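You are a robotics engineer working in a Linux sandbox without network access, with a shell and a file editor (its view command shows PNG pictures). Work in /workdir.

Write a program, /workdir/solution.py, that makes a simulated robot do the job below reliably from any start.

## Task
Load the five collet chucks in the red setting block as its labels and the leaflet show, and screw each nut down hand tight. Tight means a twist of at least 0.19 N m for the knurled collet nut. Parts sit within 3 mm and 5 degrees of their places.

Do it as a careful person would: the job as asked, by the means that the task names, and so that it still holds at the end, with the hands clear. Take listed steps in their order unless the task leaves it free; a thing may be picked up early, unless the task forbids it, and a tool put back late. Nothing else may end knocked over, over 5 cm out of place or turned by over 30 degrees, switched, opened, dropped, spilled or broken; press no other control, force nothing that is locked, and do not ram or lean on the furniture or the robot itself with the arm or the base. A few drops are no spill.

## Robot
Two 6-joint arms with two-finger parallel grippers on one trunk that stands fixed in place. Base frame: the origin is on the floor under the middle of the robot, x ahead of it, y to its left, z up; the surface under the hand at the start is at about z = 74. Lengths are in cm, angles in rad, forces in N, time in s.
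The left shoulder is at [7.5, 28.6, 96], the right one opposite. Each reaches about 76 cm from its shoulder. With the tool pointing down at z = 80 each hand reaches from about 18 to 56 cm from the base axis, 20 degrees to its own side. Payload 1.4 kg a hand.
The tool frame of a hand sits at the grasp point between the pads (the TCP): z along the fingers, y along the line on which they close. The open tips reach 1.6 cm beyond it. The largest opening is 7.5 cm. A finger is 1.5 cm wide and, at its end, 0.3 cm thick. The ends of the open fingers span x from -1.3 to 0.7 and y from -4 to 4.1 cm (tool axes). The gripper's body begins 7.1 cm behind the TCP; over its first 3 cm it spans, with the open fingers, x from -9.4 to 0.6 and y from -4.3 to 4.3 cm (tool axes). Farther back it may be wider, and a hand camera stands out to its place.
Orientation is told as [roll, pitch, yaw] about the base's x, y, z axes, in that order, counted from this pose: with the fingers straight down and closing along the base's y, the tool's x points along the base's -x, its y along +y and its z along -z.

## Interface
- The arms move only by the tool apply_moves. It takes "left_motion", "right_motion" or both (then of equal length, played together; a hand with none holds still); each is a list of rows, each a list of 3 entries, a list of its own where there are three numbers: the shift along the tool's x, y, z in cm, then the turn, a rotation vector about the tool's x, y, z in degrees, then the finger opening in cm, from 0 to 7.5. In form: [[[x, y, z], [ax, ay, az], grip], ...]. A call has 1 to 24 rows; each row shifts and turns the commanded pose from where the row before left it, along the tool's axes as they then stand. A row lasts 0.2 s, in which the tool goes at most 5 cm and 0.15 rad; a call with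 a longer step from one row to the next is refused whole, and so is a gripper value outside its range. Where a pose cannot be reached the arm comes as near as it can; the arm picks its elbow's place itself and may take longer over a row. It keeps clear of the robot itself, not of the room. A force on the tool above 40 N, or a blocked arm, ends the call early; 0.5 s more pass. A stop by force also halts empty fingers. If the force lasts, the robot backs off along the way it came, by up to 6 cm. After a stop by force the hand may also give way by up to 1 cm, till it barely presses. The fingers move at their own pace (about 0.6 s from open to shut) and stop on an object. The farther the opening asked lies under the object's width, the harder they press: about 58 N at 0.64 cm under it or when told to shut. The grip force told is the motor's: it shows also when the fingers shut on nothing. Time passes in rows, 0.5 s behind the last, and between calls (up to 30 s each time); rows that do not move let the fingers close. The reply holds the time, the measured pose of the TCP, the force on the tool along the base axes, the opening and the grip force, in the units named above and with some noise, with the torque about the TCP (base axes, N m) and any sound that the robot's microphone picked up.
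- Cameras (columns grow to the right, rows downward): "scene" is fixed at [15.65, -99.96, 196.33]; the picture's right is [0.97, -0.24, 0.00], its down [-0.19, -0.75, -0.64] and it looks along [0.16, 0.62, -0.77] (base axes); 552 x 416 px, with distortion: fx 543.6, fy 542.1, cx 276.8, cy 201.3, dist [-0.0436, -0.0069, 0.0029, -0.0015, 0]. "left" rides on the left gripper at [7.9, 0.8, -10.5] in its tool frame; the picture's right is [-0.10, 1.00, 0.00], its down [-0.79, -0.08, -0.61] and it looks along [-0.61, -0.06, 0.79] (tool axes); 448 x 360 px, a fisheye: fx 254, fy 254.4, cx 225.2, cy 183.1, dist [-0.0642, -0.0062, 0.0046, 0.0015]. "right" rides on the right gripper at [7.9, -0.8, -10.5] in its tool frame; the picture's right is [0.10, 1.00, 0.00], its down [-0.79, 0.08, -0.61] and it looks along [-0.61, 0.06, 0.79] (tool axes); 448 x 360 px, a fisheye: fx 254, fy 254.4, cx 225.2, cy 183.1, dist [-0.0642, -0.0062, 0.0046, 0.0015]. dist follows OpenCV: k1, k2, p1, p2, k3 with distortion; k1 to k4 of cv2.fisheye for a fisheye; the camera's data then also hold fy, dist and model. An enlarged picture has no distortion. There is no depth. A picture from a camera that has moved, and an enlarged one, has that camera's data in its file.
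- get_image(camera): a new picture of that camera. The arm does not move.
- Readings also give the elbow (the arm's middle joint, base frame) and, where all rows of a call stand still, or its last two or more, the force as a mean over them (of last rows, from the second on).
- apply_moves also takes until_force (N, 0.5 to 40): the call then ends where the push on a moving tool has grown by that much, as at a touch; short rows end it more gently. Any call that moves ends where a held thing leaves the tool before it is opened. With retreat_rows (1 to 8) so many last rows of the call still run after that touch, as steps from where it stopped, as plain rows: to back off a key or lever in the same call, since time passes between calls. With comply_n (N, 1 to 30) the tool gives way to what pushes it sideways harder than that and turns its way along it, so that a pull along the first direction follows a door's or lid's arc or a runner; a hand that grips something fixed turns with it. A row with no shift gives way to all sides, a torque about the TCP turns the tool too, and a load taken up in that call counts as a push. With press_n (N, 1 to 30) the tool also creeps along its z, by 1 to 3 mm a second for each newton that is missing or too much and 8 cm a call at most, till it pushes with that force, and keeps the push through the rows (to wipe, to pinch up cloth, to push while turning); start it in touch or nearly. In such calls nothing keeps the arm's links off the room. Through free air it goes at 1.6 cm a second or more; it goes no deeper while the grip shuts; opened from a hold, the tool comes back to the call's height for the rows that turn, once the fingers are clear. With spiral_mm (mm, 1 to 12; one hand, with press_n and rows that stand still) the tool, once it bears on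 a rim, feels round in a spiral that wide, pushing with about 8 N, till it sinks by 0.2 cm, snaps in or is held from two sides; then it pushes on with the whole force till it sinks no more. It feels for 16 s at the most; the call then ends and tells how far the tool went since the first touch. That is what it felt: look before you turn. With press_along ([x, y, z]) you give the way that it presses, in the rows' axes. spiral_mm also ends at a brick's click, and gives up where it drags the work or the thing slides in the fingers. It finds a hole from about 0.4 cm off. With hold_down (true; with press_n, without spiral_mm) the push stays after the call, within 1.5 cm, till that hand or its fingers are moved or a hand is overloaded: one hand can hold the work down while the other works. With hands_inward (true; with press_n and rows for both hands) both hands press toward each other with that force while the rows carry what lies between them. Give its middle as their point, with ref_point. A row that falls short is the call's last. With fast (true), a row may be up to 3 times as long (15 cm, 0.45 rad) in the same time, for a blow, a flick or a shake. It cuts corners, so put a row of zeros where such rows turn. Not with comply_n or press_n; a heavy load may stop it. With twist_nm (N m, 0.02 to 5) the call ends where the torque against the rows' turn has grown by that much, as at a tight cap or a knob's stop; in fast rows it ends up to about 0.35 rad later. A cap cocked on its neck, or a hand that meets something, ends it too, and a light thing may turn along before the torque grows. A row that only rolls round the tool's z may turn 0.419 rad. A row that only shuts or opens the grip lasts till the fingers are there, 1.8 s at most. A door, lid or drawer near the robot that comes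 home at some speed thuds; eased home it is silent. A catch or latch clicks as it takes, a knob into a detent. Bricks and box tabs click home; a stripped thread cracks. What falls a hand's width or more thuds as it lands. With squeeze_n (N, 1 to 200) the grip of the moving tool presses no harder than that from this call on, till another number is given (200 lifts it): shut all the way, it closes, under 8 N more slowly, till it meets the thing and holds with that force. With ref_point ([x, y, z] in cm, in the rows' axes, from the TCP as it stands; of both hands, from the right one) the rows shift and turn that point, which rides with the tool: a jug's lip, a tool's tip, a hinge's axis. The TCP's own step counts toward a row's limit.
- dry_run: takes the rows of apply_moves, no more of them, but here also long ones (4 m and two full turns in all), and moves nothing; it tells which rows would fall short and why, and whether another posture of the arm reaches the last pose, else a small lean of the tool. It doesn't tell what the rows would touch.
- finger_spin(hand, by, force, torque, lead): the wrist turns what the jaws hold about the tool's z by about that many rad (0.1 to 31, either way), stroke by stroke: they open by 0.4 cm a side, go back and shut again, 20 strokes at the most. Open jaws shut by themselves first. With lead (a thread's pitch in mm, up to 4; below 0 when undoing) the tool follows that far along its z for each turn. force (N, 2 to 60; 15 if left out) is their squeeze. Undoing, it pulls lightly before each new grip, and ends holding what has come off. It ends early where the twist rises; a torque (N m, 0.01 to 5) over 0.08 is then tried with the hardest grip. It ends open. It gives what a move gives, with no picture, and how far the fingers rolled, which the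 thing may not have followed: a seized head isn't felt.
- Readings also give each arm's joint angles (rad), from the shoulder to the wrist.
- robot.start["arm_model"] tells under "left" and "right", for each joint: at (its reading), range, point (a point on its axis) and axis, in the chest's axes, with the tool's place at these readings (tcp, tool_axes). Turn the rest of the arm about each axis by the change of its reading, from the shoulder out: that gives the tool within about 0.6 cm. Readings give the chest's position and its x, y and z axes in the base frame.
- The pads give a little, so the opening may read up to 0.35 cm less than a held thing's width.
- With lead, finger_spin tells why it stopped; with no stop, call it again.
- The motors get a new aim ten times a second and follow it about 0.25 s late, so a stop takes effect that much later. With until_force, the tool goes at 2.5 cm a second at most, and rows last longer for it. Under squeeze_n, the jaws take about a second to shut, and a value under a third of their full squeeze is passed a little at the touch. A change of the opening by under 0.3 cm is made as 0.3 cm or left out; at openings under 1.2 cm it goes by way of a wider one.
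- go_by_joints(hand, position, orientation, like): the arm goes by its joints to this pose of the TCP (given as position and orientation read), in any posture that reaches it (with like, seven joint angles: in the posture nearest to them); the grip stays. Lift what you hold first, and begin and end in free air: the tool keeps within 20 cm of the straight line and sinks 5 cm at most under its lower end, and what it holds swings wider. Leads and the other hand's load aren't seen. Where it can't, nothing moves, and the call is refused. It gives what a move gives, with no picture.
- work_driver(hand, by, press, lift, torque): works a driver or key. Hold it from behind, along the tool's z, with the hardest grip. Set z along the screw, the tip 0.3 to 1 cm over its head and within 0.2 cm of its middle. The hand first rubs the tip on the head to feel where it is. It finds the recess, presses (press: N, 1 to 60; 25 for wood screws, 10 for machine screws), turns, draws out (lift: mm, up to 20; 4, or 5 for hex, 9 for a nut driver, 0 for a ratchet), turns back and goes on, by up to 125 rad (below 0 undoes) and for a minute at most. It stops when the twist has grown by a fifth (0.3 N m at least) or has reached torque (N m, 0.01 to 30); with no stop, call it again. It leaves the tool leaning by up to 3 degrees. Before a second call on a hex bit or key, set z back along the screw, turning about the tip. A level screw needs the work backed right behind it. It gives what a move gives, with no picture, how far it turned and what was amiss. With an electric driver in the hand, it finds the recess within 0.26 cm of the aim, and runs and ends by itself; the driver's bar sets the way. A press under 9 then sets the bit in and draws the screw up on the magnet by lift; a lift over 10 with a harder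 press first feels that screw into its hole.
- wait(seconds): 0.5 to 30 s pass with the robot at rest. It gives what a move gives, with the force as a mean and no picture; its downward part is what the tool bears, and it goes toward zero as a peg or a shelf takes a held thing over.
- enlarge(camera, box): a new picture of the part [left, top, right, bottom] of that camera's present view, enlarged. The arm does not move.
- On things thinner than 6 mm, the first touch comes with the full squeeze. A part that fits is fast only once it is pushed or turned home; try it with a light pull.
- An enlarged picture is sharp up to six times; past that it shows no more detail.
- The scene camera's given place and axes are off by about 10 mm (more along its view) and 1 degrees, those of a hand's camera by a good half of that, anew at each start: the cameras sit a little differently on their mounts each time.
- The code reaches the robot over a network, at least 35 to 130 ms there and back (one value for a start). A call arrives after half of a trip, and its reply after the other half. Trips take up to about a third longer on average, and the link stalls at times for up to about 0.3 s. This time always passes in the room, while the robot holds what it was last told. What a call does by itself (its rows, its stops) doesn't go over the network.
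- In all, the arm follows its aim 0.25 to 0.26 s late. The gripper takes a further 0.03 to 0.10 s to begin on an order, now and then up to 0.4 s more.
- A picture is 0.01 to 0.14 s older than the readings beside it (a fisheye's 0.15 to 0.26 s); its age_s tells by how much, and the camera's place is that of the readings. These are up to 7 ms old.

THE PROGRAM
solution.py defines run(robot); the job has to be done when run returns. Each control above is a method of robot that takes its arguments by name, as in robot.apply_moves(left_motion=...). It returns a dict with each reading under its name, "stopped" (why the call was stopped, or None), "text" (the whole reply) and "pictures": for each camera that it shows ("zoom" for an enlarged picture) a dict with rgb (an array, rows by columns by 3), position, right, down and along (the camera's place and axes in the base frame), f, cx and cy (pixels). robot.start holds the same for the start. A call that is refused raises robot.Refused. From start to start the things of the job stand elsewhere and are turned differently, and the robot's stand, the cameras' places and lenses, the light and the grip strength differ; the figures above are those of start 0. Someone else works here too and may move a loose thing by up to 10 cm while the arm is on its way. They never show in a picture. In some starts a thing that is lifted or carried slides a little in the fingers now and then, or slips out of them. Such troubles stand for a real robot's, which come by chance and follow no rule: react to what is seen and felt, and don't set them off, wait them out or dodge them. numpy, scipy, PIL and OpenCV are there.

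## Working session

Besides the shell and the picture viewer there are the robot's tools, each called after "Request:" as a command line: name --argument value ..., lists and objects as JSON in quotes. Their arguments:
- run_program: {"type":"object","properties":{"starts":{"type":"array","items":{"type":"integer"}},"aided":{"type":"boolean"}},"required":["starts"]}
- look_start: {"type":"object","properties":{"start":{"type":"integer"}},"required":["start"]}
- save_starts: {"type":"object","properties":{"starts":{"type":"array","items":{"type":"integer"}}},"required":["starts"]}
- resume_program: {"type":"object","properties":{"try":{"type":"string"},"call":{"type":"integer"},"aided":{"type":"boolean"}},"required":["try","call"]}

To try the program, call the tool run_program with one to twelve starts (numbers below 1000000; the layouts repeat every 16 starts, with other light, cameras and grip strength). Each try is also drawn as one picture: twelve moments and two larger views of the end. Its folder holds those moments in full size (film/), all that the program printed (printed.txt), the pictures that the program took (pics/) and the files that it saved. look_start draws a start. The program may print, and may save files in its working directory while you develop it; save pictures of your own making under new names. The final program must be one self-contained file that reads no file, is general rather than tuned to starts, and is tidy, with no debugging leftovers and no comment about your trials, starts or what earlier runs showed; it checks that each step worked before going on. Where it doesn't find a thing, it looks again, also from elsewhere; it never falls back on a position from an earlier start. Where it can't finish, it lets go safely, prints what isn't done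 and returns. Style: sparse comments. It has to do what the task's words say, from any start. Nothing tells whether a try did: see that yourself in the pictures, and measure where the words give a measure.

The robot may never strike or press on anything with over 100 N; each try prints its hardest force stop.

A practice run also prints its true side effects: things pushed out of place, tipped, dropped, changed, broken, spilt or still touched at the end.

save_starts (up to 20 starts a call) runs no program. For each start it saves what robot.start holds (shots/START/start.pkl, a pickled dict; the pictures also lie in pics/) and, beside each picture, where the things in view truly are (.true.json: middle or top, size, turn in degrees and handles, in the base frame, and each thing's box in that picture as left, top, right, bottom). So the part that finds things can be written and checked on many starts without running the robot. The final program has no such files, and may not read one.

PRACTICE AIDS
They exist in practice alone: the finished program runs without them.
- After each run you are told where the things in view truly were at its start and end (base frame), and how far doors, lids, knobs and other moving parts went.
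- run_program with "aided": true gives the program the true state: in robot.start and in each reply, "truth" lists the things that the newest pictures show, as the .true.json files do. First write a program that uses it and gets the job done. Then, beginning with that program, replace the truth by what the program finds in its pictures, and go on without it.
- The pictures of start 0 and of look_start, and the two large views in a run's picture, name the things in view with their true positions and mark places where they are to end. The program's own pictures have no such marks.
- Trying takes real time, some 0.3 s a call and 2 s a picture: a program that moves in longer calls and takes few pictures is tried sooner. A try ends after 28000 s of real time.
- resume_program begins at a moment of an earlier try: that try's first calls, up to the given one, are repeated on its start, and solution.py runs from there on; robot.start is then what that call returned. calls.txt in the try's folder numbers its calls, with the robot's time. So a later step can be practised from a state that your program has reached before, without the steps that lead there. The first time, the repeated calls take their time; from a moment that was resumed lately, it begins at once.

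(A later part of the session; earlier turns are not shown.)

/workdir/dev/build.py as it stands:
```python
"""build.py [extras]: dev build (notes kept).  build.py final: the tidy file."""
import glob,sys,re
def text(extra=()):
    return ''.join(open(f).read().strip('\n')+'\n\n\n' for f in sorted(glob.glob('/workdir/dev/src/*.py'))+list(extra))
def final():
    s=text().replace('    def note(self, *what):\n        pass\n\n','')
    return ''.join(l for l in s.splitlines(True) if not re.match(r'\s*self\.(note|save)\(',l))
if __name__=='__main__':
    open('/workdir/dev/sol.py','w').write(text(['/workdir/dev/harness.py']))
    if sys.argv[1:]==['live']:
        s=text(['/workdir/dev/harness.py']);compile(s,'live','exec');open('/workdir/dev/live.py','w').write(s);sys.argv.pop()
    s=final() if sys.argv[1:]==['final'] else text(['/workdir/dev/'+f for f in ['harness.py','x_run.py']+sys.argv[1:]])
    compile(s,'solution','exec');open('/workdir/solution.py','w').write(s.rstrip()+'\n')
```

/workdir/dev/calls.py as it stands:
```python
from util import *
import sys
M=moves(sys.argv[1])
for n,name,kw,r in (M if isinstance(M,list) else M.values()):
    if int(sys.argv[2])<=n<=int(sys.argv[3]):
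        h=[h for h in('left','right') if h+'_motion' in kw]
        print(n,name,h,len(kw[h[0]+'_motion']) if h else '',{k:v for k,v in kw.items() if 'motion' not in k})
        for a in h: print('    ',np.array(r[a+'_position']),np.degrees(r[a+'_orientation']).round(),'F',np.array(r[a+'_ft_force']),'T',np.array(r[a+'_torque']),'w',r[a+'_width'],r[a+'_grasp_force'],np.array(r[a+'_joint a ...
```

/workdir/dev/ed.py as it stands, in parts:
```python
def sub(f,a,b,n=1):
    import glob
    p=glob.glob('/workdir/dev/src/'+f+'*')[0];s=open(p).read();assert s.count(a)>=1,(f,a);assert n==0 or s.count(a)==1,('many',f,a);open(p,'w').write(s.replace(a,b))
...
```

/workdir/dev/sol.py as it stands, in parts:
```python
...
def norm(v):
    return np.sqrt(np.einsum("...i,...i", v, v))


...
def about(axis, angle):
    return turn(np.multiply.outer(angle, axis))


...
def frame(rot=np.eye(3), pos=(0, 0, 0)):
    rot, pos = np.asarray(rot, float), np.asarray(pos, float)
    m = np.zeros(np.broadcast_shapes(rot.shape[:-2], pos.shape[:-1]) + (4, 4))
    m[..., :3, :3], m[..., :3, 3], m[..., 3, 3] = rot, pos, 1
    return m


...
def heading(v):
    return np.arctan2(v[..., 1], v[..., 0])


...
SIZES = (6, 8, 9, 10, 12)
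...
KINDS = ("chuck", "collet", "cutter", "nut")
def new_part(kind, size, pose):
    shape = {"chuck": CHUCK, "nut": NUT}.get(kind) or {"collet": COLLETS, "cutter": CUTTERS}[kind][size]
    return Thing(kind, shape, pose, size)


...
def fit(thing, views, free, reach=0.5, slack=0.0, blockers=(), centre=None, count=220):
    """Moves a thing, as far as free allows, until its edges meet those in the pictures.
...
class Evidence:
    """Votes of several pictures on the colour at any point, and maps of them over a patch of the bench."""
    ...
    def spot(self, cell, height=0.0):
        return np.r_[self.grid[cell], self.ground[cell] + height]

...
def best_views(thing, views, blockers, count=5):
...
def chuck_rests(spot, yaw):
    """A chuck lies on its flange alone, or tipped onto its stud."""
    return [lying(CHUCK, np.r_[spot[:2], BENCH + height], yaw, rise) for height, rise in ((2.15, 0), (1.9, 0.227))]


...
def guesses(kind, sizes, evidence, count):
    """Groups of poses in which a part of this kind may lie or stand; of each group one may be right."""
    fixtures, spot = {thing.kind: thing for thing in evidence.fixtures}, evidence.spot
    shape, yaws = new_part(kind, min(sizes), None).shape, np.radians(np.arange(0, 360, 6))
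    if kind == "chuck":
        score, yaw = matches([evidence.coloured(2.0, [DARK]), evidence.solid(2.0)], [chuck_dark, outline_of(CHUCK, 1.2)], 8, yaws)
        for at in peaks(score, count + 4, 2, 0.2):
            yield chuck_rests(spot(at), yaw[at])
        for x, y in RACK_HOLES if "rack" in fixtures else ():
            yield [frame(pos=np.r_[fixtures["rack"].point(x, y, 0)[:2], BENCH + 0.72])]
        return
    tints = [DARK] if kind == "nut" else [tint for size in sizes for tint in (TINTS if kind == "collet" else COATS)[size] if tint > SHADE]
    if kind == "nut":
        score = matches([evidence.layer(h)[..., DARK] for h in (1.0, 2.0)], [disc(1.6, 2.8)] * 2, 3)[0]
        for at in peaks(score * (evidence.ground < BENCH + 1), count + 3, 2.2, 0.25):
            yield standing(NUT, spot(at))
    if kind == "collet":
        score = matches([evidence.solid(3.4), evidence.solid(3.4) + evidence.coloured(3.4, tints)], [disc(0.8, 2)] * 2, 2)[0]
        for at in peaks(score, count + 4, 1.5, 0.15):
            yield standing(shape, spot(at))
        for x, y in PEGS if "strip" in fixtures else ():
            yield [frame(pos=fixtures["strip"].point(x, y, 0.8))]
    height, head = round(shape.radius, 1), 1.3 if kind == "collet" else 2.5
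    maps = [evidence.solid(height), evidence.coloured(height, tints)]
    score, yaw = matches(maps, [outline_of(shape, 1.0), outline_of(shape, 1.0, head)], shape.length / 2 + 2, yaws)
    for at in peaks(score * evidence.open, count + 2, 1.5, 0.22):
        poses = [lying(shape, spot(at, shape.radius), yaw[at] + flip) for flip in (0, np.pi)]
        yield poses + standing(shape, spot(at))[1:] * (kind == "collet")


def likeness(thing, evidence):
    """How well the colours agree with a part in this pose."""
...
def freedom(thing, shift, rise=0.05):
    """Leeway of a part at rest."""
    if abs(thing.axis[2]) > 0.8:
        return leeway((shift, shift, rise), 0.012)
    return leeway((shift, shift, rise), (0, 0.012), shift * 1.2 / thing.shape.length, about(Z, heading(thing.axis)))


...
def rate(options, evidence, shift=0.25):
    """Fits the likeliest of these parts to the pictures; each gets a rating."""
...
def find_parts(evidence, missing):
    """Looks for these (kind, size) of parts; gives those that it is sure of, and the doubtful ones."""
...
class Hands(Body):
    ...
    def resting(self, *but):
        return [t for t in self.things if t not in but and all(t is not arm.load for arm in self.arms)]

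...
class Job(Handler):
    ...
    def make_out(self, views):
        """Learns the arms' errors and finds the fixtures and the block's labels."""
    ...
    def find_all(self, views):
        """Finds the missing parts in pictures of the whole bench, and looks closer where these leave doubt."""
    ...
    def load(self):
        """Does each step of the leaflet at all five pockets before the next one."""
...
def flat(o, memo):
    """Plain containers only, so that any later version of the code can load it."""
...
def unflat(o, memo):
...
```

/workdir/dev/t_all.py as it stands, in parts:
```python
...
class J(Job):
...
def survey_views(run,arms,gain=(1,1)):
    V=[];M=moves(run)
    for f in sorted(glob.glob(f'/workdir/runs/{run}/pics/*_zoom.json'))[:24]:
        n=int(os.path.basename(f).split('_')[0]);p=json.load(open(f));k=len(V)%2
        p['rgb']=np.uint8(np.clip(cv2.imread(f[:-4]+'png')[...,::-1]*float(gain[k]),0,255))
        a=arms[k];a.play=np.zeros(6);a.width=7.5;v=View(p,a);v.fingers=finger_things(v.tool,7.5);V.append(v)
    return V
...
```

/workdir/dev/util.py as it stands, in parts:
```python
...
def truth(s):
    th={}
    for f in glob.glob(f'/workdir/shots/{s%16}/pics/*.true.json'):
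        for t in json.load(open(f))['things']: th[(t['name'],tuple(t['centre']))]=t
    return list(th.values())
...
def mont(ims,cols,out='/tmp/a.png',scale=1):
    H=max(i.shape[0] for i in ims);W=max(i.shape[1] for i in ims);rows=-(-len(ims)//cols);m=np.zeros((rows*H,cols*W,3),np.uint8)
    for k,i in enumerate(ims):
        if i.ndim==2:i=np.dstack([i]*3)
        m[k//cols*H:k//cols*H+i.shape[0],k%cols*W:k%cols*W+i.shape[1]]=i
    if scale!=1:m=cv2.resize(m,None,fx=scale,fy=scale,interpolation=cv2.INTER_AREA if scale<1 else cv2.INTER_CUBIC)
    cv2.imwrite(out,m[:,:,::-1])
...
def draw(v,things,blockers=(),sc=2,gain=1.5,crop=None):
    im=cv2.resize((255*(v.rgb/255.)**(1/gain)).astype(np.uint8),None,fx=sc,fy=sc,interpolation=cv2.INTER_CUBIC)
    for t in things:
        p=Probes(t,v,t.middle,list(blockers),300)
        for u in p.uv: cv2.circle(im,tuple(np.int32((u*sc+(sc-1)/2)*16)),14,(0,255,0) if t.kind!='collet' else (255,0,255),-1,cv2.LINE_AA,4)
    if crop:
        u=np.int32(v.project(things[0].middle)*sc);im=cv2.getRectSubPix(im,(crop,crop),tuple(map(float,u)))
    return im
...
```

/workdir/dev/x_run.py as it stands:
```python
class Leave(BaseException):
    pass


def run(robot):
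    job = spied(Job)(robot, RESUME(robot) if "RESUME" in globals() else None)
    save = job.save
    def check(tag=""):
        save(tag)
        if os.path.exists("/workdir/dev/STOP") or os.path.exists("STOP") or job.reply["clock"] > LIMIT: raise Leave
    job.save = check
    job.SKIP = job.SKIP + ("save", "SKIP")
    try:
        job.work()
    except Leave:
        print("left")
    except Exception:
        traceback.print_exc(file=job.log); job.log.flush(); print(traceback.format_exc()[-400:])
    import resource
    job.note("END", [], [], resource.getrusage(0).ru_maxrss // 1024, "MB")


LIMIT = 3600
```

View /tmp/b.png

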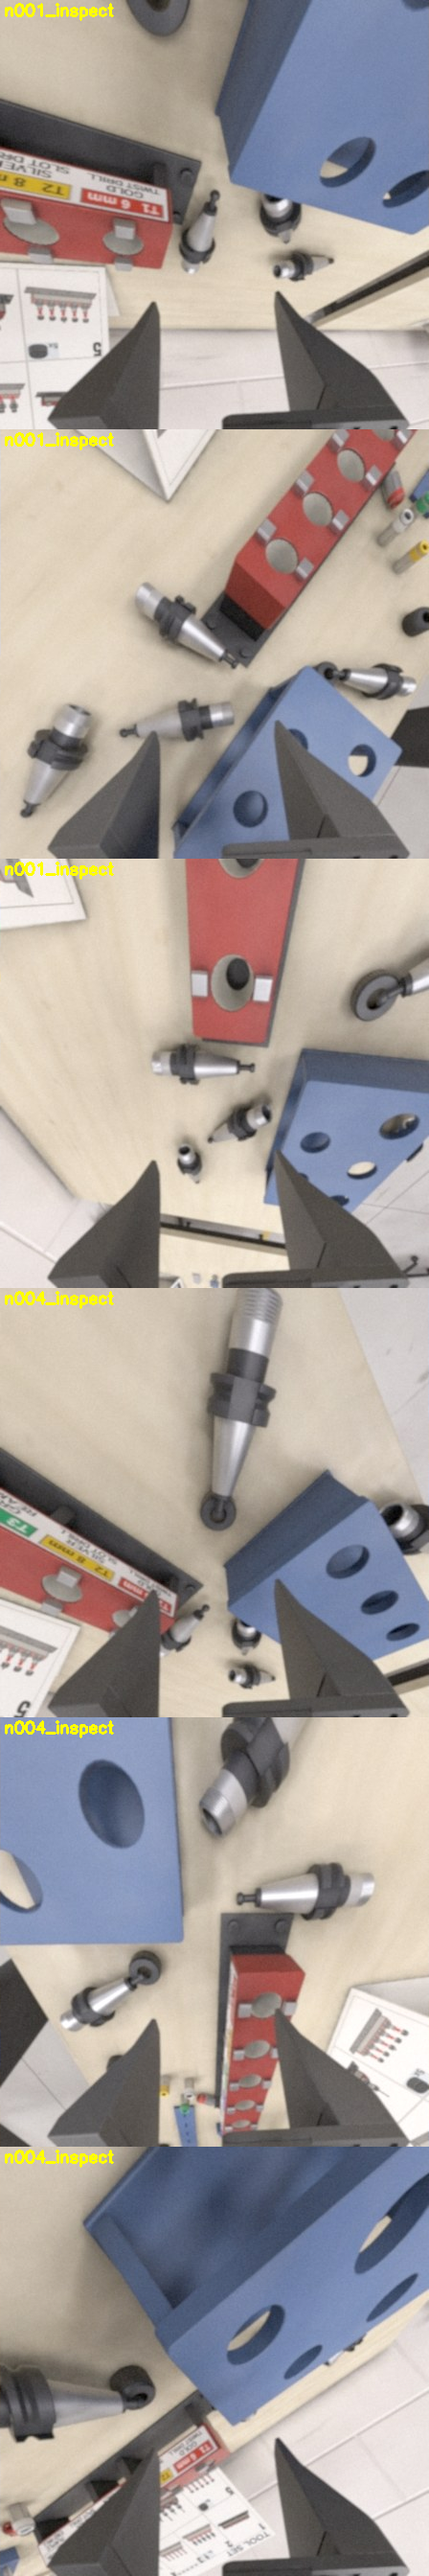

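View /tmp/a.png

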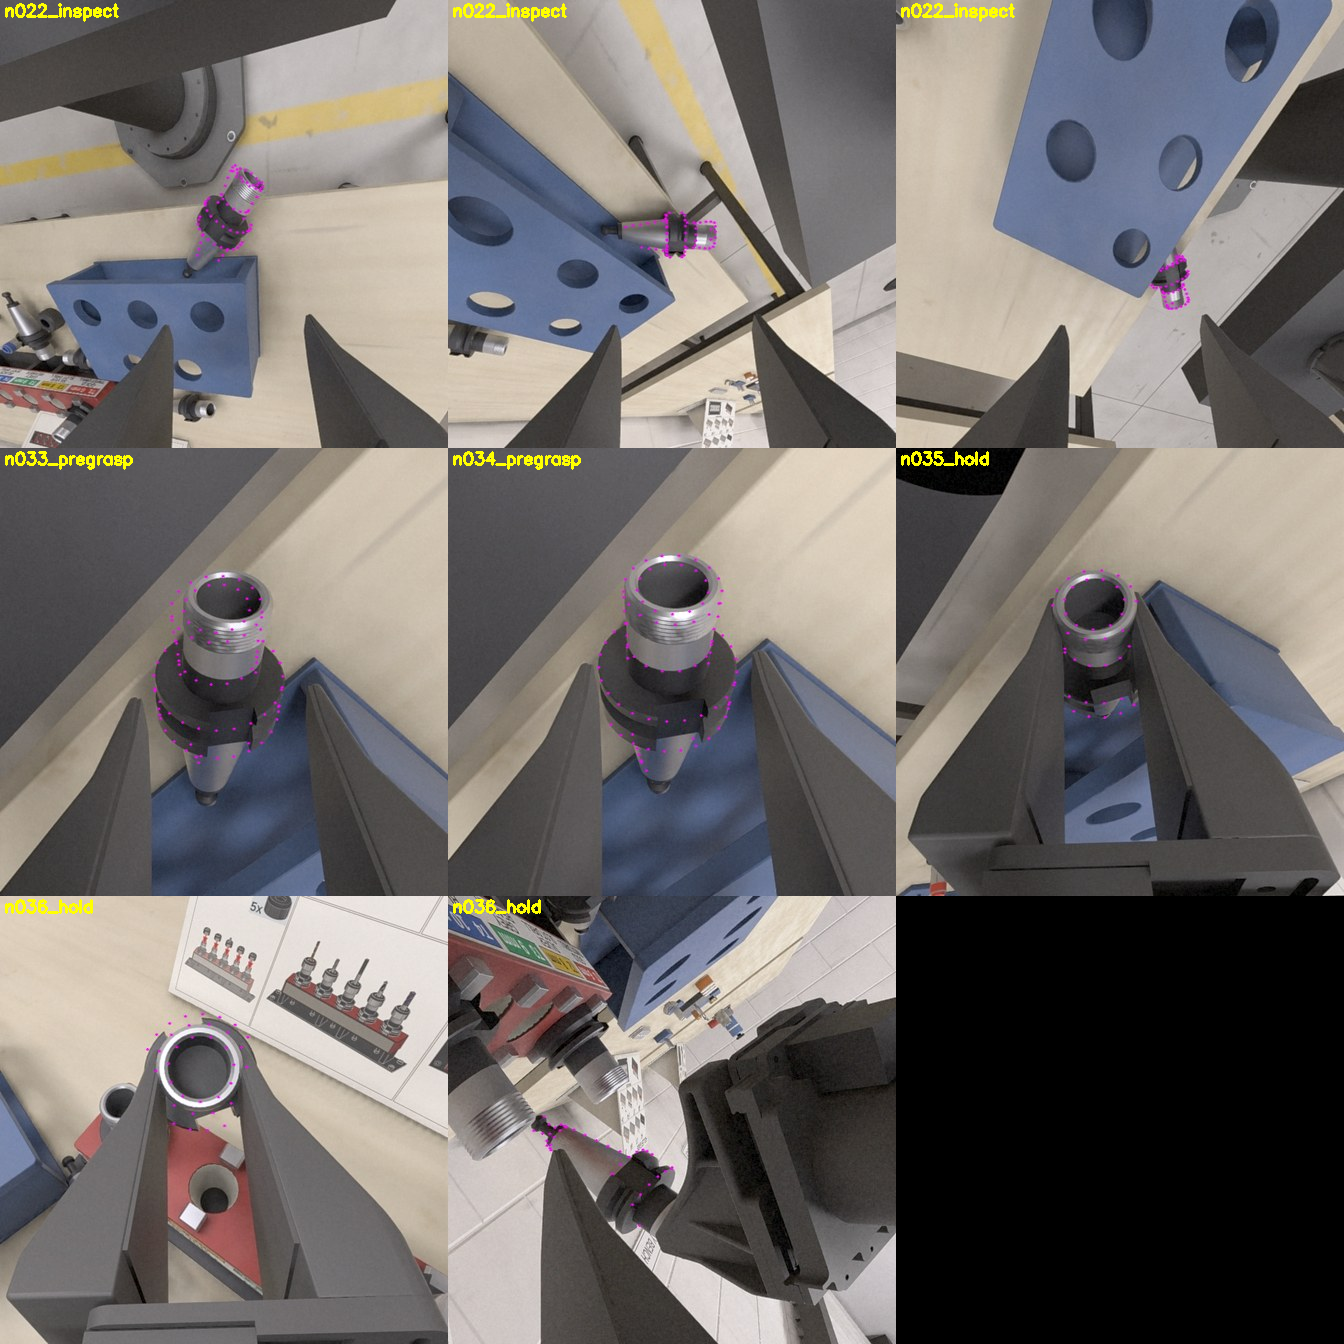

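```bash
cd /workdir/dev; python3 build.py; cat > q9.py <<'E'
from t_all import *
run='025_start104'
j=J(run);j.looks=[];V=survey_views(run,j.arms);j.make_out(V)
ev=Evidence(V,j.resting(),j.bench)
for poses in guesses('chuck',{0},ev,5):
    ts=[new_part('chuck',0,p) for p in poses]
    print(ts[0].middle,np.degrees(heading(ts[0].axis)).round(),[round(likeness(t,ev),2) for t in ts],end=' -> ')
    print([(t.middle,round(t.rating,2),round(likeness(t,ev),2)) for t in rate(ts,ev)])
j.find_all(V);print([(t.kind,t.middle,round(t.rating,2)) for t in j.things])
pickle.dump((V,j.things,j.bench),open('/tmp/c104.pkl','wb'))
E
timeout 300 python3 q9.py; python3 calls.py 025_start99 262 276
```

```text
[60.8  31.5  76.15] 0.0 [np.float32(0.17), np.float32(0.24)] -> [(array([59.99, 31.47, 75.86]), np.float32(0.28), np.float32(0.48))]
[38.3  20.4  76.15] -150.0 [np.float32(0.82), np.float32(0.82)] -> [(array([38.17, 20.48, 75.86]), 0.4, np.float32(0.83)), (array([38.36, 20.64, 76.16]), 0.68, np.float32(0.86))]
[62.3  51.6  76.15] -72.0 [np.float32(0.66), np.float32(0.64)] -> [(array([61.84, 51.28, 76.17]), np.float32(0.42), np.float32(0.64)), (array([61.77, 51.45, 75.9 ]), np.float32(0.49), np.float32(0.7))]
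[31.1  41.4  76.15] -66.0 [np.float32(0.83), np.float32(0.84)] -> [(array([30.99, 41.14, 75.85]), 0.47, np.float32(0.86)), (array([31.07, 41.58, 76.13]), 0.41, np.float32(0.85))]
[32.3  37.8  76.15] 108.0 [np.float32(0.71), np.float32(0.77)] -> [(array([32.4 , 37.59, 75.92]), 0.39, np.float32(0.87)), (array([32.29, 38.02, 76.13]), np.float32(0.35), np.float32(0.65))]
[41.3  23.1  76.15] 18.0 [np.float32(0.44), np.float32(0.44)] -> [(array([40.75, 22.88, 76.13]), np.float32(0.23), np.float32(0.53)), (array([41.55, 22.98, 75.93]), np.float32(0.15), np.float32(0.37))]
[52.7  37.8  76.15] 54.0 [np.float32(0.64), np.float32(0.72)] -> [(array([52.76, 37.51, 75.84]), 0.4, np.float32(0.73)), (array([52.34, 37.3 , 76.12]), 0.42, np.float32(0.84))]
[55.1  40.8  76.15] -126.0 [np.float32(0.67), np.float32(0.67)] -> [(array([55.1 , 40.64, 75.81]), 0.65, np.float32(0.77)), (array([55.08, 41.16, 76.11]), 0.45, np.float32(0.72))]
[63.5  47.7  76.15] 126.0 [np.float32(0.74), np.float32(0.64)] -> [(array([63.28, 47.75, 76.14]), 0.29, np.float32(0.74)), (array([63.2 , 48.09, 75.89]), np.float32(0.36), np.float32(0.7))]
[37.85 33.04 80.98] 0.0 [np.float32(0.0)] -> []
[37.85 40.04 80.98] 0.0 [np.float32(0.05)] -> []
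[37.85 47.04 80.98] 0.0 [np.float32(0.06)] -> []
[44.85 36.54 80.98] 0.0 [np.float32(0.16)] -> []
[44.85 43.54 80.98] 0.0 [np.float32(0.09)] -> []
[('block', array([56.26,  9.94, 78.25]), 0.72), ('rack', array([41.35, 40.04, 77.9 ]), 0.86), ('stand', array([ 58.6 , -25.56,  75.3 ]), 0.93), ('strip', array([ 45.61, -19.22,  75.05]), 0.89), ('leaflet', array([81.88,  0.26, 86.67]), 0.0), ('cutter', array([ 61.97, -32.82,  78.  ]), np.float32(0.83)), ('cutter', array([ 56.95, -21.93,  79.08]), np.float32(0.82)), ('cutter', array([ 55.33, -18.25,  78.45]), np.float32(0.77)), ('cutter', array([ 58.64, -25.54,  78.58]), np.float32(0.71)), ('cutter', array([ 60.3 , -29.17,  79.72]), np.float32(0.67)), ('chuck', array([38.36, 20.64, 76.16]), 0.68), ('chuck', array([55.1 , 40.64, 75.81]), 0.65), ('chuck', array([61.77, 51.45, 75.9 ]), np.float32(0.49)), ('chuck', array([30.99, 41.14, 75.85]), 0.47), ('nut', array([ 38.47, -27.72,  75.13]), 0.85), ('nut', array([ 48.29, -34.52,  75.15]), 0.82), ('nut', array([ 34.29, -15.13,  75.13]), 0.82), ('nut', array([36.17,  7.35, 75.12]), 0.77), ('nut', array([62.41, 31.85, 75.75]), 0.46), ('collet', array([50.32, -4.8 , 75.01]), 0.72), ('collet', array([ 45.26, -39.81,  75.83]), 0.68), ('collet', array([46.14, -4.05, 75.85]), 0.67), ('collet', array([42.95,  2.2 , 75.88]), 0.62), ('collet', array([47.31,  0.95, 75.77]), 0.55)]
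262 apply_moves ['left'] 5 {}
     [22.44 35.02 80.71] [ 10.  -5. -52.] F [ 1.3 -1.6 -1.2] T [ 0.02 -0.01  0.07] w 3.95 0.0 [-0.06 -0.23  0.    2.78  0.4   1.59 -0.96] 
263 apply_moves ['left'] 4 {}
     [22.74 35.03 78.98] [ 10.  -6. -52.] F [ 0.  -0.9  1.4] T [0.01 0.06 0.  ] w 3.95 0.0 [-0.07 -0.14  0.    2.81  0.27  1.58 -0.96] 
264 apply_moves ['left'] 5 {}
     [22.72 35.03 77.42] [  9.  -6. -51.] F [-1.8 -1.1  0.8] T [-0.02  0.06 -0.01] w 3.95 0.0 [-0.08 -0.04  0.    2.83  0.17  1.57 -0.97] 
265 apply_moves ['left'] 3 {}
     [22.93 35.07 77.51] [  9.  -6. -51.] F [-0.5 -1.5  0.6] T [0.02 0.04 0.05] w 3.95 0.2 [-0.08 -0.04  0.    2.83  0.16  1.57 -0.97] 
266 apply_moves ['left'] 1 {'squeeze_n': 200}
     [22.98 35.07 77.52] [ 10.  -6. -51.] F [ 1.  -0.4  1.1] T [0.05 0.04 0.01] w 2.57 51.4 [-0.08 -0.05  0.    2.83  0.16  1.58 -0.97] 
267 apply_moves ['left'] 4 {}
     [23.4  35.1  77.86] [ 10.  -7. -52.] F [-0.6  0.8 -4.8] T [ 0.09  0.09 -0.05] w 2.56 50.7 [-0.08 -0.06  0.    2.82  0.17  1.57 -0.97] 
268 apply_moves ['left'] 4 {}
     [23.29 35.06 79.82] [ 10.  -7. -52.] F [-0.6  1.7 -3.8] T [ 0.11  0.24 -0.05] w 2.56 51.3 [-0.08 -0.17  0.    2.78  0.32  1.58 -0.97] 
270 apply_moves ['right'] 13 {}
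     [ 20.23 -38.33 103.98] [  1. -22. -32.] F [2.6 1.3 1.7] T [-0.04 -0.01 -0.06] w 3.88 0.1 [-0.55 -0.55  0.    1.98  1.33  1.55  0.01] 
271 apply_moves ['left'] 24 {}
     [29.57 34.54 90.62] [ 19.  10. -71.] F [ -4.3   2.  -10.6] T [0.35 0.42 0.01] w 2.56 51.2 [ 0.19 -0.23  0.    2.41  0.74  1.89 -1.11] 
272 apply_moves ['left'] 13 {}
     [ 44.02  17.44 109.85] [ 39.  42. -95.] F [ 1.2 -1.9 -3.2] T [-0.12  0.29  0.01] w 2.55 51.0 [ 0.73  0.22  0.    1.53  1.06  2.49 -1.38] 
273 apply_moves ['left'] 14 {}
     [51.51  0.98 96.2 ] [ -17.   68. -160.] F [-3.6 10.4 -5.7] T [-0.2   0.16  0.  ] w 2.55 51.3 [ 0.89  1.06  0.    0.89  1.14  2.78 -1.74] 
274 apply_moves ['right'] 14 {}
     [ 49.52 -18.52  88.86] [ 51. -34.  19.] F [ 5.3 -1.4  2.1] T [-0.04  0.1   0.  ] w 3.88 0.0 [-0.03  0.79  0.    1.31  0.94  0.56 -0.6 ] 
```

```bash
cd /workdir/dev; df -h /tmp /workdir | cat; ls -la /tmp/*.pkl | head -30; ls ../runs | cut -d_ -f1 | uniq -c | tail; cat t_insp.py
```

```text
Filesystem      Size  Used Avail Use% Mounted on
/dev/vda        252G   32G   50G  39% /
/dev/vda        252G   32G   50G  39% /
-rw-r--r-- 1 agent agent 19304442 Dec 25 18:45 /tmp/023_start76.pkl
-rw-r--r-- 1 agent agent 19304442 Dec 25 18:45 /tmp/023_start79.pkl
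-rw-r--r-- 1 agent agent 19304442 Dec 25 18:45 /tmp/023_start87.pkl
-rw-r--r-- 1 agent agent 23541026 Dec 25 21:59 /tmp/c104.pkl
-rw-r--r-- 1 agent agent 14671575 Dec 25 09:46 /tmp/cal0.pkl
-rw-r--r-- 1 agent agent 14675375 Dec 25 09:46 /tmp/cal11.pkl
-rw-r--r-- 1 agent agent 14648183 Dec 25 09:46 /tmp/cal13.pkl
-rw-r--r-- 1 agent agent 14700564 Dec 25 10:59 /tmp/cal16.pkl
-rw-r--r-- 1 agent agent 14694516 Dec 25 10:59 /tmp/cal17.pkl
-rw-r--r-- 1 agent agent 14719292 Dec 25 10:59 /tmp/cal18.pkl
-rw-r--r-- 1 agent agent 14722180 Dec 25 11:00 /tmp/cal19.pkl
-rw-r--r-- 1 agent agent 14690132 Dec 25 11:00 /tmp/cal20.pkl
-rw-r--r-- 1 agent agent 14701724 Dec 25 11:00 /tmp/cal21.pkl
-rw-r--r-- 1 agent agent 14710060 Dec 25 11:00 /tmp/cal22.pkl
-rw-r--r-- 1 agent agent 14682420 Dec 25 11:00 /tmp/cal23.pkl
-rw-r--r-- 1 agent agent 14680204 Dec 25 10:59 /tmp/cal24.pkl
-rw-r--r-- 1 agent agent 14711852 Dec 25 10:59 /tmp/cal25.pkl
-rw-r--r-- 1 agent agent 14717084 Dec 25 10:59 /tmp/cal26.pkl
-rw-r--r-- 1 agent agent 14711380 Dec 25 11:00 /tmp/cal27.pkl
-rw-r--r-- 1 agent agent 14700244 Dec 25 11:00 /tmp/cal28.pkl
-rw-r--r-- 1 agent agent 14696772 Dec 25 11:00 /tmp/cal29.pkl
-rw-r--r-- 1 agent agent 14692188 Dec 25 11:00 /tmp/cal30.pkl
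-rw-r--r-- 1 agent agent 14740956 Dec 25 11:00 /tmp/cal31.pkl
-rw-r--r-- 1 agent agent 14713543 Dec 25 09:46 /tmp/cal4.pkl
-rw-r--r-- 1 agent agent 14645559 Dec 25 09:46 /tmp/cal6.pkl
-rw-r--r-- 1 agent agent 14668623 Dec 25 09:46 /tmp/cal7.pkl
-rw-r--r-- 1 agent agent 14683847 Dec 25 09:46 /tmp/cal8.pkl
-rw-r--r-- 1 agent agent 14674063 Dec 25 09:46 /tmp/cal9.pkl
-rw-r--r-- 1 agent agent    53082 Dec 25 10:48 /tmp/fr.pkl
-rw-r--r-- 1 agent agent 31972101 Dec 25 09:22 /tmp/geo0.pkl
     12 015
      4 017
      2 018
      4 019
     12 020
     12 021
     12 022
     12 023
     12 024
     12 025
import sys
from util import *
import importlib.util
spec=importlib.util.spec_from_file_location('old','/tmp/sol_old.py');old=importlib.util.module_from_spec(spec);sys.modules['old']=old;spec.loader.exec_module(old)
import re
full=Counter([(k,s*(k in('collet','cutter'))) for k in KINDS for s in SIZES])
k,n=int(sys.argv[1]),int(sys.argv[2]);i=0
for run in sys.argv[3:]:
    run=os.path.basename(run)
    for l in open(f'/workdir/runs/{run}/log.txt'):
        m=re.search(r'n(\d+)_inspect \[([^\]]*)\] (\(.*?\)) (\(.*?\))',l)
        if not m: continue
        spot=np.array(m[2].split(),float)
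        i+=1
        if i%n!=k: continue
        views,found,things=unflat(pickle.load(open(f'/workdir/runs/{run}/n{m[1]}_inspect.pkl','rb')),{})
        for v in views: v.burnt=(v.rgb.max(-1)>250)&(v.rgb.min(-1)>190)
        things=[t for t in things if all(norm(t.middle-f.middle)>1e-6 for f in found)]
        missing=list((full-Counter((t.kind,t.size) for t in things)).elements())
        s,d=find_parts(Evidence(views,things,state(run)['bench'],spot[:2],18),missing)
        new=' '.join(f'{t.kind}{t.size}@{t.middle.round(1)}:{t.rating:.2f}' for t in s)
        if s or m[3]!='()': print(run,m[1],spot,'OLD',m[3],m[4],'NEW',new,flush=True)
```

```bash
cd /workdir/dev; mkdir -p /tmp/sv; cat > t_cache.py <<'E'
from t_all import *
for run in sys.argv[1:]:
    run=os.path.basename(run)
    try:
        j=J(run);V=survey_views(run,j.arms);j.make_out(V)
        pickle.dump(flat((V,j.things,j.bench),{}),open(f'/tmp/sv/{run}.pkl','wb'))
    except Exception as e: print(run,repr(e))
E
(timeout 560 python3 t_cache.py ../runs/025_* ../runs/023_* > /tmp/p1.txt 2>&1 &) ; timeout 560 python3 t_cache.py ../runs/024_* ../runs/022_* > /tmp/p2.txt 2>&1; cat /tmp/p1.txt /tmp/p2.txt; ls /tmp/sv | wc -l; cat src/26_hand.py
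```

```text
48
# ---------------------------------------------------------------- the robot's own shape

FINGER_ROWS = [(1.45, -0.5, 0.3), (0.8, -1.0, 0.48), (0, -1.75, 0.65), (-1, -2.7, 0.9), (-2, -3.6, 1.25),
               (-3, -4.4, 1.65), (-4.1, -5.8, 2.1), (-5.7, -9.2, 2.4)]
FINGER_BALLS = np.array([(x, t / 2, z, t / 2 + 0.05 * (1.45 - z)) for z, back, t in FINGER_ROWS
                         for x in np.linspace(back + t / 2, 0.65 - t / 2, int((0.65 - back - t) / max(0.6, t)) + 2)])
BODY_BALLS = np.array([(x, y, -8.4, 2.0) for x in np.linspace(-8.3, -0.5, 4) for y in (-3.2, -1.1, 1.1, 3.2)]
                      + [(-4.4, 0, z, 3.7) for z in (-11.5, -14.5, -17.5)]
                      + [(x, 0, -12.6, 1.3) for x in (0.5, 2.5, 4.5, 6.5)] + [(8.5, y, -12, 2.1) for y in (-0.7, 0.7)])
HAND_BALLS = np.vstack([FINGER_BALLS, FINGER_BALLS * [1, -1, 1, 1], BODY_BALLS])
OPENING = np.outer(np.repeat([0.5, -0.5, 0], [len(FINGER_BALLS), len(FINGER_BALLS), len(BODY_BALLS)]), [0, 1, 0, 0])
FINGERS = {side: Shape(boxes=[span((back - 0.4, 0.75), sorted((-0.05 * side, (t + 0.15) * side)), (z - 0.3 - t / 2, z + 0.1 + t / 3))
                              for z, back, t in FINGER_ROWS] + [span((-9.4, 0.6), sorted((-4 * side, 2.5 * side)), (-9.5, -6.3))])
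           for side in (-1, 1)}
HAND = Shape(boxes=[span((-9.4, 0.6), 4.4, (-9.5, -7.1)), span((-7.3, -1.5), 2.9, (-20, -9.5)),
                    span((7, 10), 2, (-13.5, -10.3)), span((-2, 8), 0.6, (-13.2, -12))])
LINKS = [Shape(boxes=[span(x, 3.4, (-3.4, length + 3.4))]) for x, length in ((3.4, UPPER), ((-8, 3.4), FORE), ((-10.5, 3.4), WRIST))]
TRUNK = Thing("trunk", Shape(boxes=[span((-8, 16.2), 44.3, (79.8, 86)), span((-12, -1), 5, (86, 190))]
                             + [span((1, 11), (y - 5, y + 5), (86, 100)) for y in (-30, 30)]), frame())


def hand_balls(width):
    """Balls (x, y, z, r) that make up a hand, in the tool's frame."""
    return HAND_BALLS + np.multiply.outer(width, OPENING)


def part_balls(part, hold):
    """Balls that make up a part, which has this pose in the tool's frame."""
    z, r = part.shape.outline.T
    heights = np.linspace(0.5, part.shape.length - 0.5, int(part.shape.length / 0.8) + 1)
    return np.c_[carry(hold, np.outer(heights, Z)), [r[abs(z - h) < abs(z - h).min() + 0.9].max() for h in heights]]


def arm_balls(arm, q, balls):
    """Middles and radii of the balls of a whole arm, with these riding on its tool."""
    p, axes, tool = arm.chain(q)
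    _, shoulder, elbow, wrist, hand, _ = np.moveaxis(p, -2, 0)
    tube = (turn(axes[..., 2, :] * BEND) @ unit(wrist - elbow)[..., None])[..., 0]
    links = [elbow + t * (shoulder - elbow) for t in (0, 0.15, 0.3)] + [wrist - d * tube for d in range(0, 25, 4)]
    links += [hand + t * (wrist - hand) + d * axes[..., 4, :] for t in (0, 0.6) for d in (0, 4, 7.5)]
    radii = np.pad(balls[..., 3], [(0, 0)] * (balls.ndim - 2) + [(0, len(links))], constant_values=4.4)
    return np.concatenate([carry(tool, balls[..., :3]), np.stack(links, -2)], -2), radii


def finger_things(tool, width):
    return [Thing("finger", FINGERS[side], tool @ frame(pos=side * width / 2 * Y)) for side in (-1, 1)]


def arm_things(arm, q=None):
    """An arm as things that are in the way of the other one."""
    p, axes, tool = arm.chain(arm.true_joints() if q is None else q)
    ways, side = unit(np.diff(p[1:5], axis=0)), axes[1]
    links = [Thing("link", shape, frame(np.stack([np.cross(side, way), side, way], 1), at)) for shape, at, way in zip(LINKS, p[1:], ways)]
    return finger_things(tool, arm.width) + [Thing("hand", HAND, tool)] + links


def clearance(points, radii, things, most, floor=BENCH):
    """The least gap, up to some most, between each set of balls and the bench or these things."""
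    flat, radii = points.reshape(-1, 3), np.broadcast_to(radii, points.shape[:-1]).ravel()
    if not len(flat):
        return np.zeros(points.shape[:-2])
    room, reach = np.minimum(flat[:, 2] - radii - floor, most), radii + most
    low, high = np.ascontiguousarray(flat.T) - reach, np.ascontiguousarray(flat.T) + reach
    first, last = low.min(1), high.max(1)
    for thing in things:
        a, b = thing.bounds
        if (a < last).all() and (b > first).all():
            near = np.nonzero((low[2] < b[2]) & (high[1] > a[1]) & (low[1] < b[1]) & (high[0] > a[0]) & (low[0] < b[0]))[0]
            near = near[box_distance((flat[near] - thing.pose[:3, 3]) @ thing.pose[:3, :3], thing.shape.hull) < radii[near] + np.maximum(room[near], 0)]
            if len(near):
                room[near] = np.minimum(room[near], thing.distance(flat[near]) - radii[near])
    return room.reshape(points.shape[:-1]).min(-1)
```

```bash
cd /workdir/dev; cat > t_fb.py <<'E'
"""t_fb.py tag k n : finder benchmark on cached surveys"""
from t_all import *
import sol
tag,k,n=sys.argv[1],int(sys.argv[2]),int(sys.argv[3])
full=[(kk,s*(kk in('collet','cutter'))) for kk in KINDS for s in SIZES];out={}
for f in sorted(glob.glob('/tmp/sv/*.pkl'))[k::n]:
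    V,things,bench=unflat(pickle.load(open(f,'rb')),{});t=time.process_time()
    s,d=find_parts(Evidence(V,things,bench),full)
    off=[t for t in things if t.kind=='stand'][0].foot
    out[os.path.basename(f)[:-4]]=([(t.kind,t.size,t.middle,t.axis,float(t.rating)) for t in s],[(t.kind,t.size,t.middle,t.axis,float(t.rating)) for t in d],time.process_time()-t)
pickle.dump(out,open(f'/tmp/fb_{tag}_{k}.pkl','wb'))
E
cat > t_fr.py <<'E'
from util import *
import sys
R={}
for f in glob.glob(f'/tmp/fb_{sys.argv[1]}_*.pkl'): R.update(pickle.load(open(f,'rb')))
names={'red':6,'yellow':8,'green':9,'blue':10,'white':12,'gold':6,'silver':8,'grey':9,'black':10,'purple':12}
lay=lambda r:int(r.split('start')[1])%16
stats={k:[] for k in KINDS};miss=Counter()
for run,(sure,doubt,cpu) in sorted(R.items()):
    T=truth(lay(run));bad=[];got=Counter()
    for kind,size,m,ax,r in sure:
        if kind=='nut':
            c=[x['centre'] for x in T if 'nut' in x['name']]+[u[2] for o in R if o!=run and lay(o)==lay(run) for u in R[o][0] if u[0]=='nut' and u[4]>.6]
            ok=min([norm(m-x) for x in c]+[9])<1.5 or r>.7
        else:
            c=[x['centre'] for x in T if (kind=='chuck' and 'chuck' in x['name']) or kind!='chuck' and names.get(x['name'].split()[0])==size and x['name'].endswith('collet')==(kind=='collet')]
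            ok=not c or min(norm(m-x) for x in c)<1.6
        if ok: stats[kind].append(r);got[kind]+=1
        else: bad.append(f'{kind}{size}@{m.round()}:{r:.2f}')
    lack={k:5-got[k] for k in KINDS if got[k]<5};miss.update(lack)
    if bad or lack and len(sys.argv)>2: print(run,lay(run),lack,bad)
print('missed',miss,'cpu %.1f'%np.mean([r[2] for r in R.values()]))
for k,v in stats.items(): print(k,len(v),np.percentile(v,[2,10,25,50]))
E
cat > fb.sh <<'E'
#!/bin/bash
timeout 560 python3 t_fb.py $1 0 2 & timeout 560 python3 t_fb.py $1 1 2; wait; python3 t_fr.py $1 v
E
chmod +x fb.sh; time ./fb.sh a
```

```text
022_start71 7 {'chuck': 1} []
023_start72 8 {'nut': 1} []
023_start79 15 {'collet': 2} ['collet12@[ 37. -30.  76.]:0.56']
023_start83 3 {'chuck': 1} []
023_start87 7 {'chuck': 1} []
024_start55 7 {'chuck': 1} []
024_start79 15 {'collet': 2} ['collet12@[ 37. -30.  76.]:0.56']
024_start88 8 {'nut': 1} []
025_start103 7 {'chuck': 1} []
025_start104 8 {'chuck': 1, 'nut': 1} ['nut0@[62. 32. 76.]:0.46']
025_start99 3 {'chuck': 1} []
missed Counter({'chuck': 7, 'collet': 4, 'nut': 3}) cpu 14.2
chuck 233 [0.56 0.69 0.74 0.78]
collet 236 [0.5  0.57 0.64 0.69]
cutter 240 [0.48 0.56 0.65 0.73]
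nut 237 [0.69 0.74 0.8  0.82]
real	5m46.819s
user	11m19.314s
sys	0m2.347s
```

```bash
cd /workdir/dev; cat ed.py; python3 - <<'E'
from ed import *
sub('40','''            yield chuck_rests(spot(at), yaw[at])
''','''            yield [pose @ frame(pos=by * Z) for pose in chuck_rests(spot(at), yaw[at]) for by in (0, -0.9, 0.9)]
''')
E
python3 build.py; sed -i "s/^full=\(.*\);out={}/full=\1;out={}\nif 'C' in tag: full=full[:5]/" t_fb.py; cat > q9.py <<'E'
from t_all import *
V,things,bench=unflat(pickle.load(open('/tmp/sv/025_start104.pkl','rb')),{})
ev=Evidence(V,things,bench)
for poses in guesses('chuck',{0},ev,5):
    ts=[new_part('chuck',0,p) for p in poses]
    print(ts[0].middle,np.degrees(heading(ts[0].axis)).round(),np.array([likeness(t,ev) for t in ts]),end=' -> ')
    print([(t.middle,round(float(t.rating),2),round(float(likeness(t,ev)),2)) for t in rate(ts,ev)])
E
timeout 100 python3 q9.py
```

```text
def sub(f,a,b,n=1):
    import glob
    p=glob.glob('/workdir/dev/src/'+f+'*')[0];s=open(p).read();assert s.count(a)>=1,(f,a);assert n==0 or s.count(a)==1,('many',f,a);open(p,'w').write(s.replace(a,b))
def redo(f,name,new):
    """replace a whole def (top-level or method) by name"""
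    import glob,re
    p=glob.glob('/workdir/dev/src/'+f+'*')[0];s=open(p).read()
    m=re.search(r'^( *)def %s\(.*?\n(?=\n*(?:\1\S|\S|\Z))'%name,s,re.S|re.M);assert m,name
    open(p,'w').write(s[:m.start()]+new.strip('\n')+'\n'*bool(new.strip())+s[m.end():])
[60.8  31.5  76.15] 0.0 [0.17 0.53 0.01 0.24 0.63 0.06] -> [(array([59.67, 31.46, 75.66]), 0.48, 0.7), (array([59.56, 31.5 , 76.08]), 0.73, 0.74)]
[38.3  20.4  76.15] -150.0 [0.82 0.69 0.4  0.82 0.69 0.58] -> [(array([38.17, 20.48, 75.86]), 0.4, 0.83), (array([38.36, 20.64, 76.16]), 0.68, 0.86), (array([38.18, 20.61, 75.63]), 0.44, 0.86)]
[62.3  51.6  76.15] -72.0 [0.66 0.67 0.44 0.64 0.61 0.49] -> [(array([61.98, 51.73, 76.13]), 0.49, 0.77), (array([61.84, 51.28, 76.17]), 0.42, 0.64), (array([61.77, 51.45, 75.9 ]), 0.49, 0.7)]
[31.1  41.4  76.15] -66.0 [0.83 0.69 0.61 0.84 0.63 0.64] -> [(array([30.99, 41.14, 75.85]), 0.47, 0.86), (array([31.07, 41.58, 76.13]), 0.41, 0.85), (array([30.9 , 41.64, 76.16]), 0.4, 0.84)]
[32.3  37.8  76.15] 108.0 [0.71 0.87 0.41 0.77 0.74 0.47] -> [(array([32.2 , 36.86, 76.17]), 0.31, 0.81), (array([32.4 , 37.59, 75.92]), 0.39, 0.87), (array([32.39, 37.18, 75.66]), 0.33, 0.83)]
[41.3  23.1  76.15] 18.0 [0.44 0.57 0.22 0.44 0.54 0.28] -> [(array([40.75, 22.65, 76.12]), 0.26, 0.56), (array([40.57, 22.9 , 75.72]), 0.21, 0.55), (array([40.75, 22.88, 76.13]), 0.23, 0.53)]
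[52.7  37.8  76.15] 54.0 [0.64 0.83 0.3  0.72 0.71 0.37] -> [(array([52.32, 37.29, 76.12]), 0.42, 0.84), (array([52.76, 37.51, 75.84]), 0.4, 0.73), (array([52.7 , 37.55, 75.63]), 0.39, 0.82)]
[55.1  40.8  76.15] -126.0 [0.67 0.54 0.52 0.67 0.52 0.5 ] -> [(array([55.1 , 40.64, 75.81]), 0.65, 0.77), (array([55.08, 41.16, 76.11]), 0.45, 0.72), (array([55.05, 41.22, 76.14]), 0.45, 0.71)]
[63.5  47.7  76.15] 126.0 [0.74 0.6  0.54 0.64 0.53 0.65] -> [(array([63.28, 47.75, 76.14]), 0.29, 0.74), (array([63.06, 48.06, 76.06]), 0.33, 0.66), (array([63.2 , 48.09, 75.89]), 0.36, 0.7)]
[37.85 33.04 80.98] 0.0 [0.] -> []
[37.85 40.04 80.98] 0.0 [0.05] -> []
[37.85 47.04 80.98] 0.0 [0.06] -> []
[44.85 36.54 80.98] 0.0 [0.16] -> []
[44.85 43.54 80.98] 0.0 [0.09] -> []
```

```bash
cd /workdir/dev; python3 - <<'E'
from ed import *
sub('40','''            yield [pose @ frame(pos=by * Z) for pose in chuck_rests(spot(at), yaw[at]) for by in (0, -0.9, 0.9)]
''','''            yield [pose for by in (0, -0.9, 0.9) for pose in chuck_rests(spot(at) + by * about(Z, yaw[at])[:, 0], yaw[at])]
''')
E
python3 build.py; cat > q9.py <<'E'
from t_all import *
V,things,bench=unflat(pickle.load(open('/tmp/sv/025_start104.pkl','rb')),{})
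ev=Evidence(V,things,bench);ims=[]
for poses in guesses('chuck',{0},ev,5):
    ts=rate([new_part('chuck',0,p) for p in poses],ev)
    if not ts: continue
    print([(t.middle,round(float(t.rating),2),round(float(np.degrees(heading(t.axis))))) for t in ts])
    t=max(ts,key=lambda t:t.rating);vs=best_views(t,V,things)
    if t.rating>.45: ims+=[draw(v,[t],things,sc=2,crop=260) for v in (vs*5)[:5]]
    print('   ',[(round(fit(t,vs,freedom(t,.5),.9,blockers=things,count=120),2),round(fit(t,[copy.copy(v) for v in vs],freedom(t,.25),.3,.15,blockers=things,count=120),2),t.middle,round(float(np.degrees(heading(t.axis))))) for t in ts])
mont(ims,5)
E
timeout 100 python3 q9.py
```

```text
[(array([59.61, 31.47, 75.87]), 0.42, 3), (array([59.56, 31.5 , 76.08]), 0.73, 3)]
    [(0.5, 0.58, array([59.56, 31.45, 75.75]), 5), (0.73, 0.73, array([59.62, 31.48, 76.01]), 4)]
[(array([38.17, 20.48, 75.86]), 0.4, -149), (array([38.36, 20.64, 76.16]), 0.68, -149), (array([38.37, 20.64, 76.16]), 0.68, -149)]
    [(0.42, 0.49, array([38.18, 20.59, 75.79]), -146), (0.68, 0.7, array([38.34, 20.65, 76.18]), -149), (0.68, 0.7, array([38.34, 20.65, 76.18]), -149)]
[(array([61.98, 51.73, 76.13]), 0.49, -74), (array([61.84, 51.28, 76.17]), 0.42, -71), (array([61.77, 51.45, 75.9 ]), 0.49, -78)]
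    [(0.5, 0.51, array([62.02, 51.69, 76.11]), -75), (0.46, 0.49, array([61.8 , 51.28, 76.2 ]), -72), (0.71, 0.72, array([62.27, 51.35, 75.85]), -84)]
[(array([30.99, 41.14, 75.85]), 0.47, -69), (array([31.07, 41.58, 76.13]), 0.41, -69), (array([30.9 , 41.64, 76.16]), 0.4, -67)]
    [(0.68, 0.73, array([31.35, 41.26, 75.88]), -75), (0.43, 0.52, array([31.19, 41.64, 76.11]), -71), (0.4, 0.45, array([30.95, 41.61, 76.16]), -67)]
[(array([32.2 , 36.86, 76.17]), 0.31, 108), (array([32.4 , 37.59, 75.92]), 0.39, 110), (array([32.67, 37.06, 75.87]), 0.35, 110)]
    [(0.35, 0.36, array([32.02, 36.86, 76.21]), 109), (0.38, 0.43, array([32.53, 37.68, 75.89]), 111), (0.39, 0.42, array([32.4 , 37.49, 75.9 ]), 113)]
[(array([40.75, 22.65, 76.12]), 0.26, 17), (array([40.59, 22.48, 75.94]), 0.23, 17), (array([40.75, 22.88, 76.13]), 0.23, 20)]
    [(0.32, 0.36, array([40.78, 22.58, 76.1 ]), 17), (0.29, 0.3, array([40.91, 22.68, 75.91]), 17), (0.32, 0.33, array([40.77, 22.89, 76.12]), 21)]
[(array([52.32, 37.29, 76.12]), 0.42, 55), (array([52.76, 37.51, 75.84]), 0.4, 57), (array([52.74, 37.51, 75.85]), 0.39, 57)]
    [(0.42, 0.46, array([52.47, 37.22, 76.06]), 57), (0.42, 0.44, array([52.84, 37.48, 75.77]), 59), (0.42, 0.44, array([52.84, 37.48, 75.78]), 58)]
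[(array([55.1 , 40.64, 75.81]), 0.65, -133), (array([55.08, 41.16, 76.11]), 0.45, -127), (array([55.1 , 40.63, 75.81]), 0.65, -133)]
    [(0.67, 0.69, array([55.19, 40.58, 75.73]), -133), (0.44, 0.47, array([55.12, 41.22, 76.1 ]), -125), (0.66, 0.69, array([55.19, 40.57, 75.73]), -133)]
[(array([63.28, 47.75, 76.14]), 0.29, 125), (array([63.18, 48.13, 75.89]), 0.35, 125), (array([63.2 , 48.09, 75.89]), 0.36, 125)]
    [(0.33, 0.37, array([63.06, 47.61, 76.08]), 121), (0.36, 0.4, array([63.45, 47.99, 75.83]), 120), (0.37, 0.4, array([63.45, 47.98, 75.83]), 119)]
```

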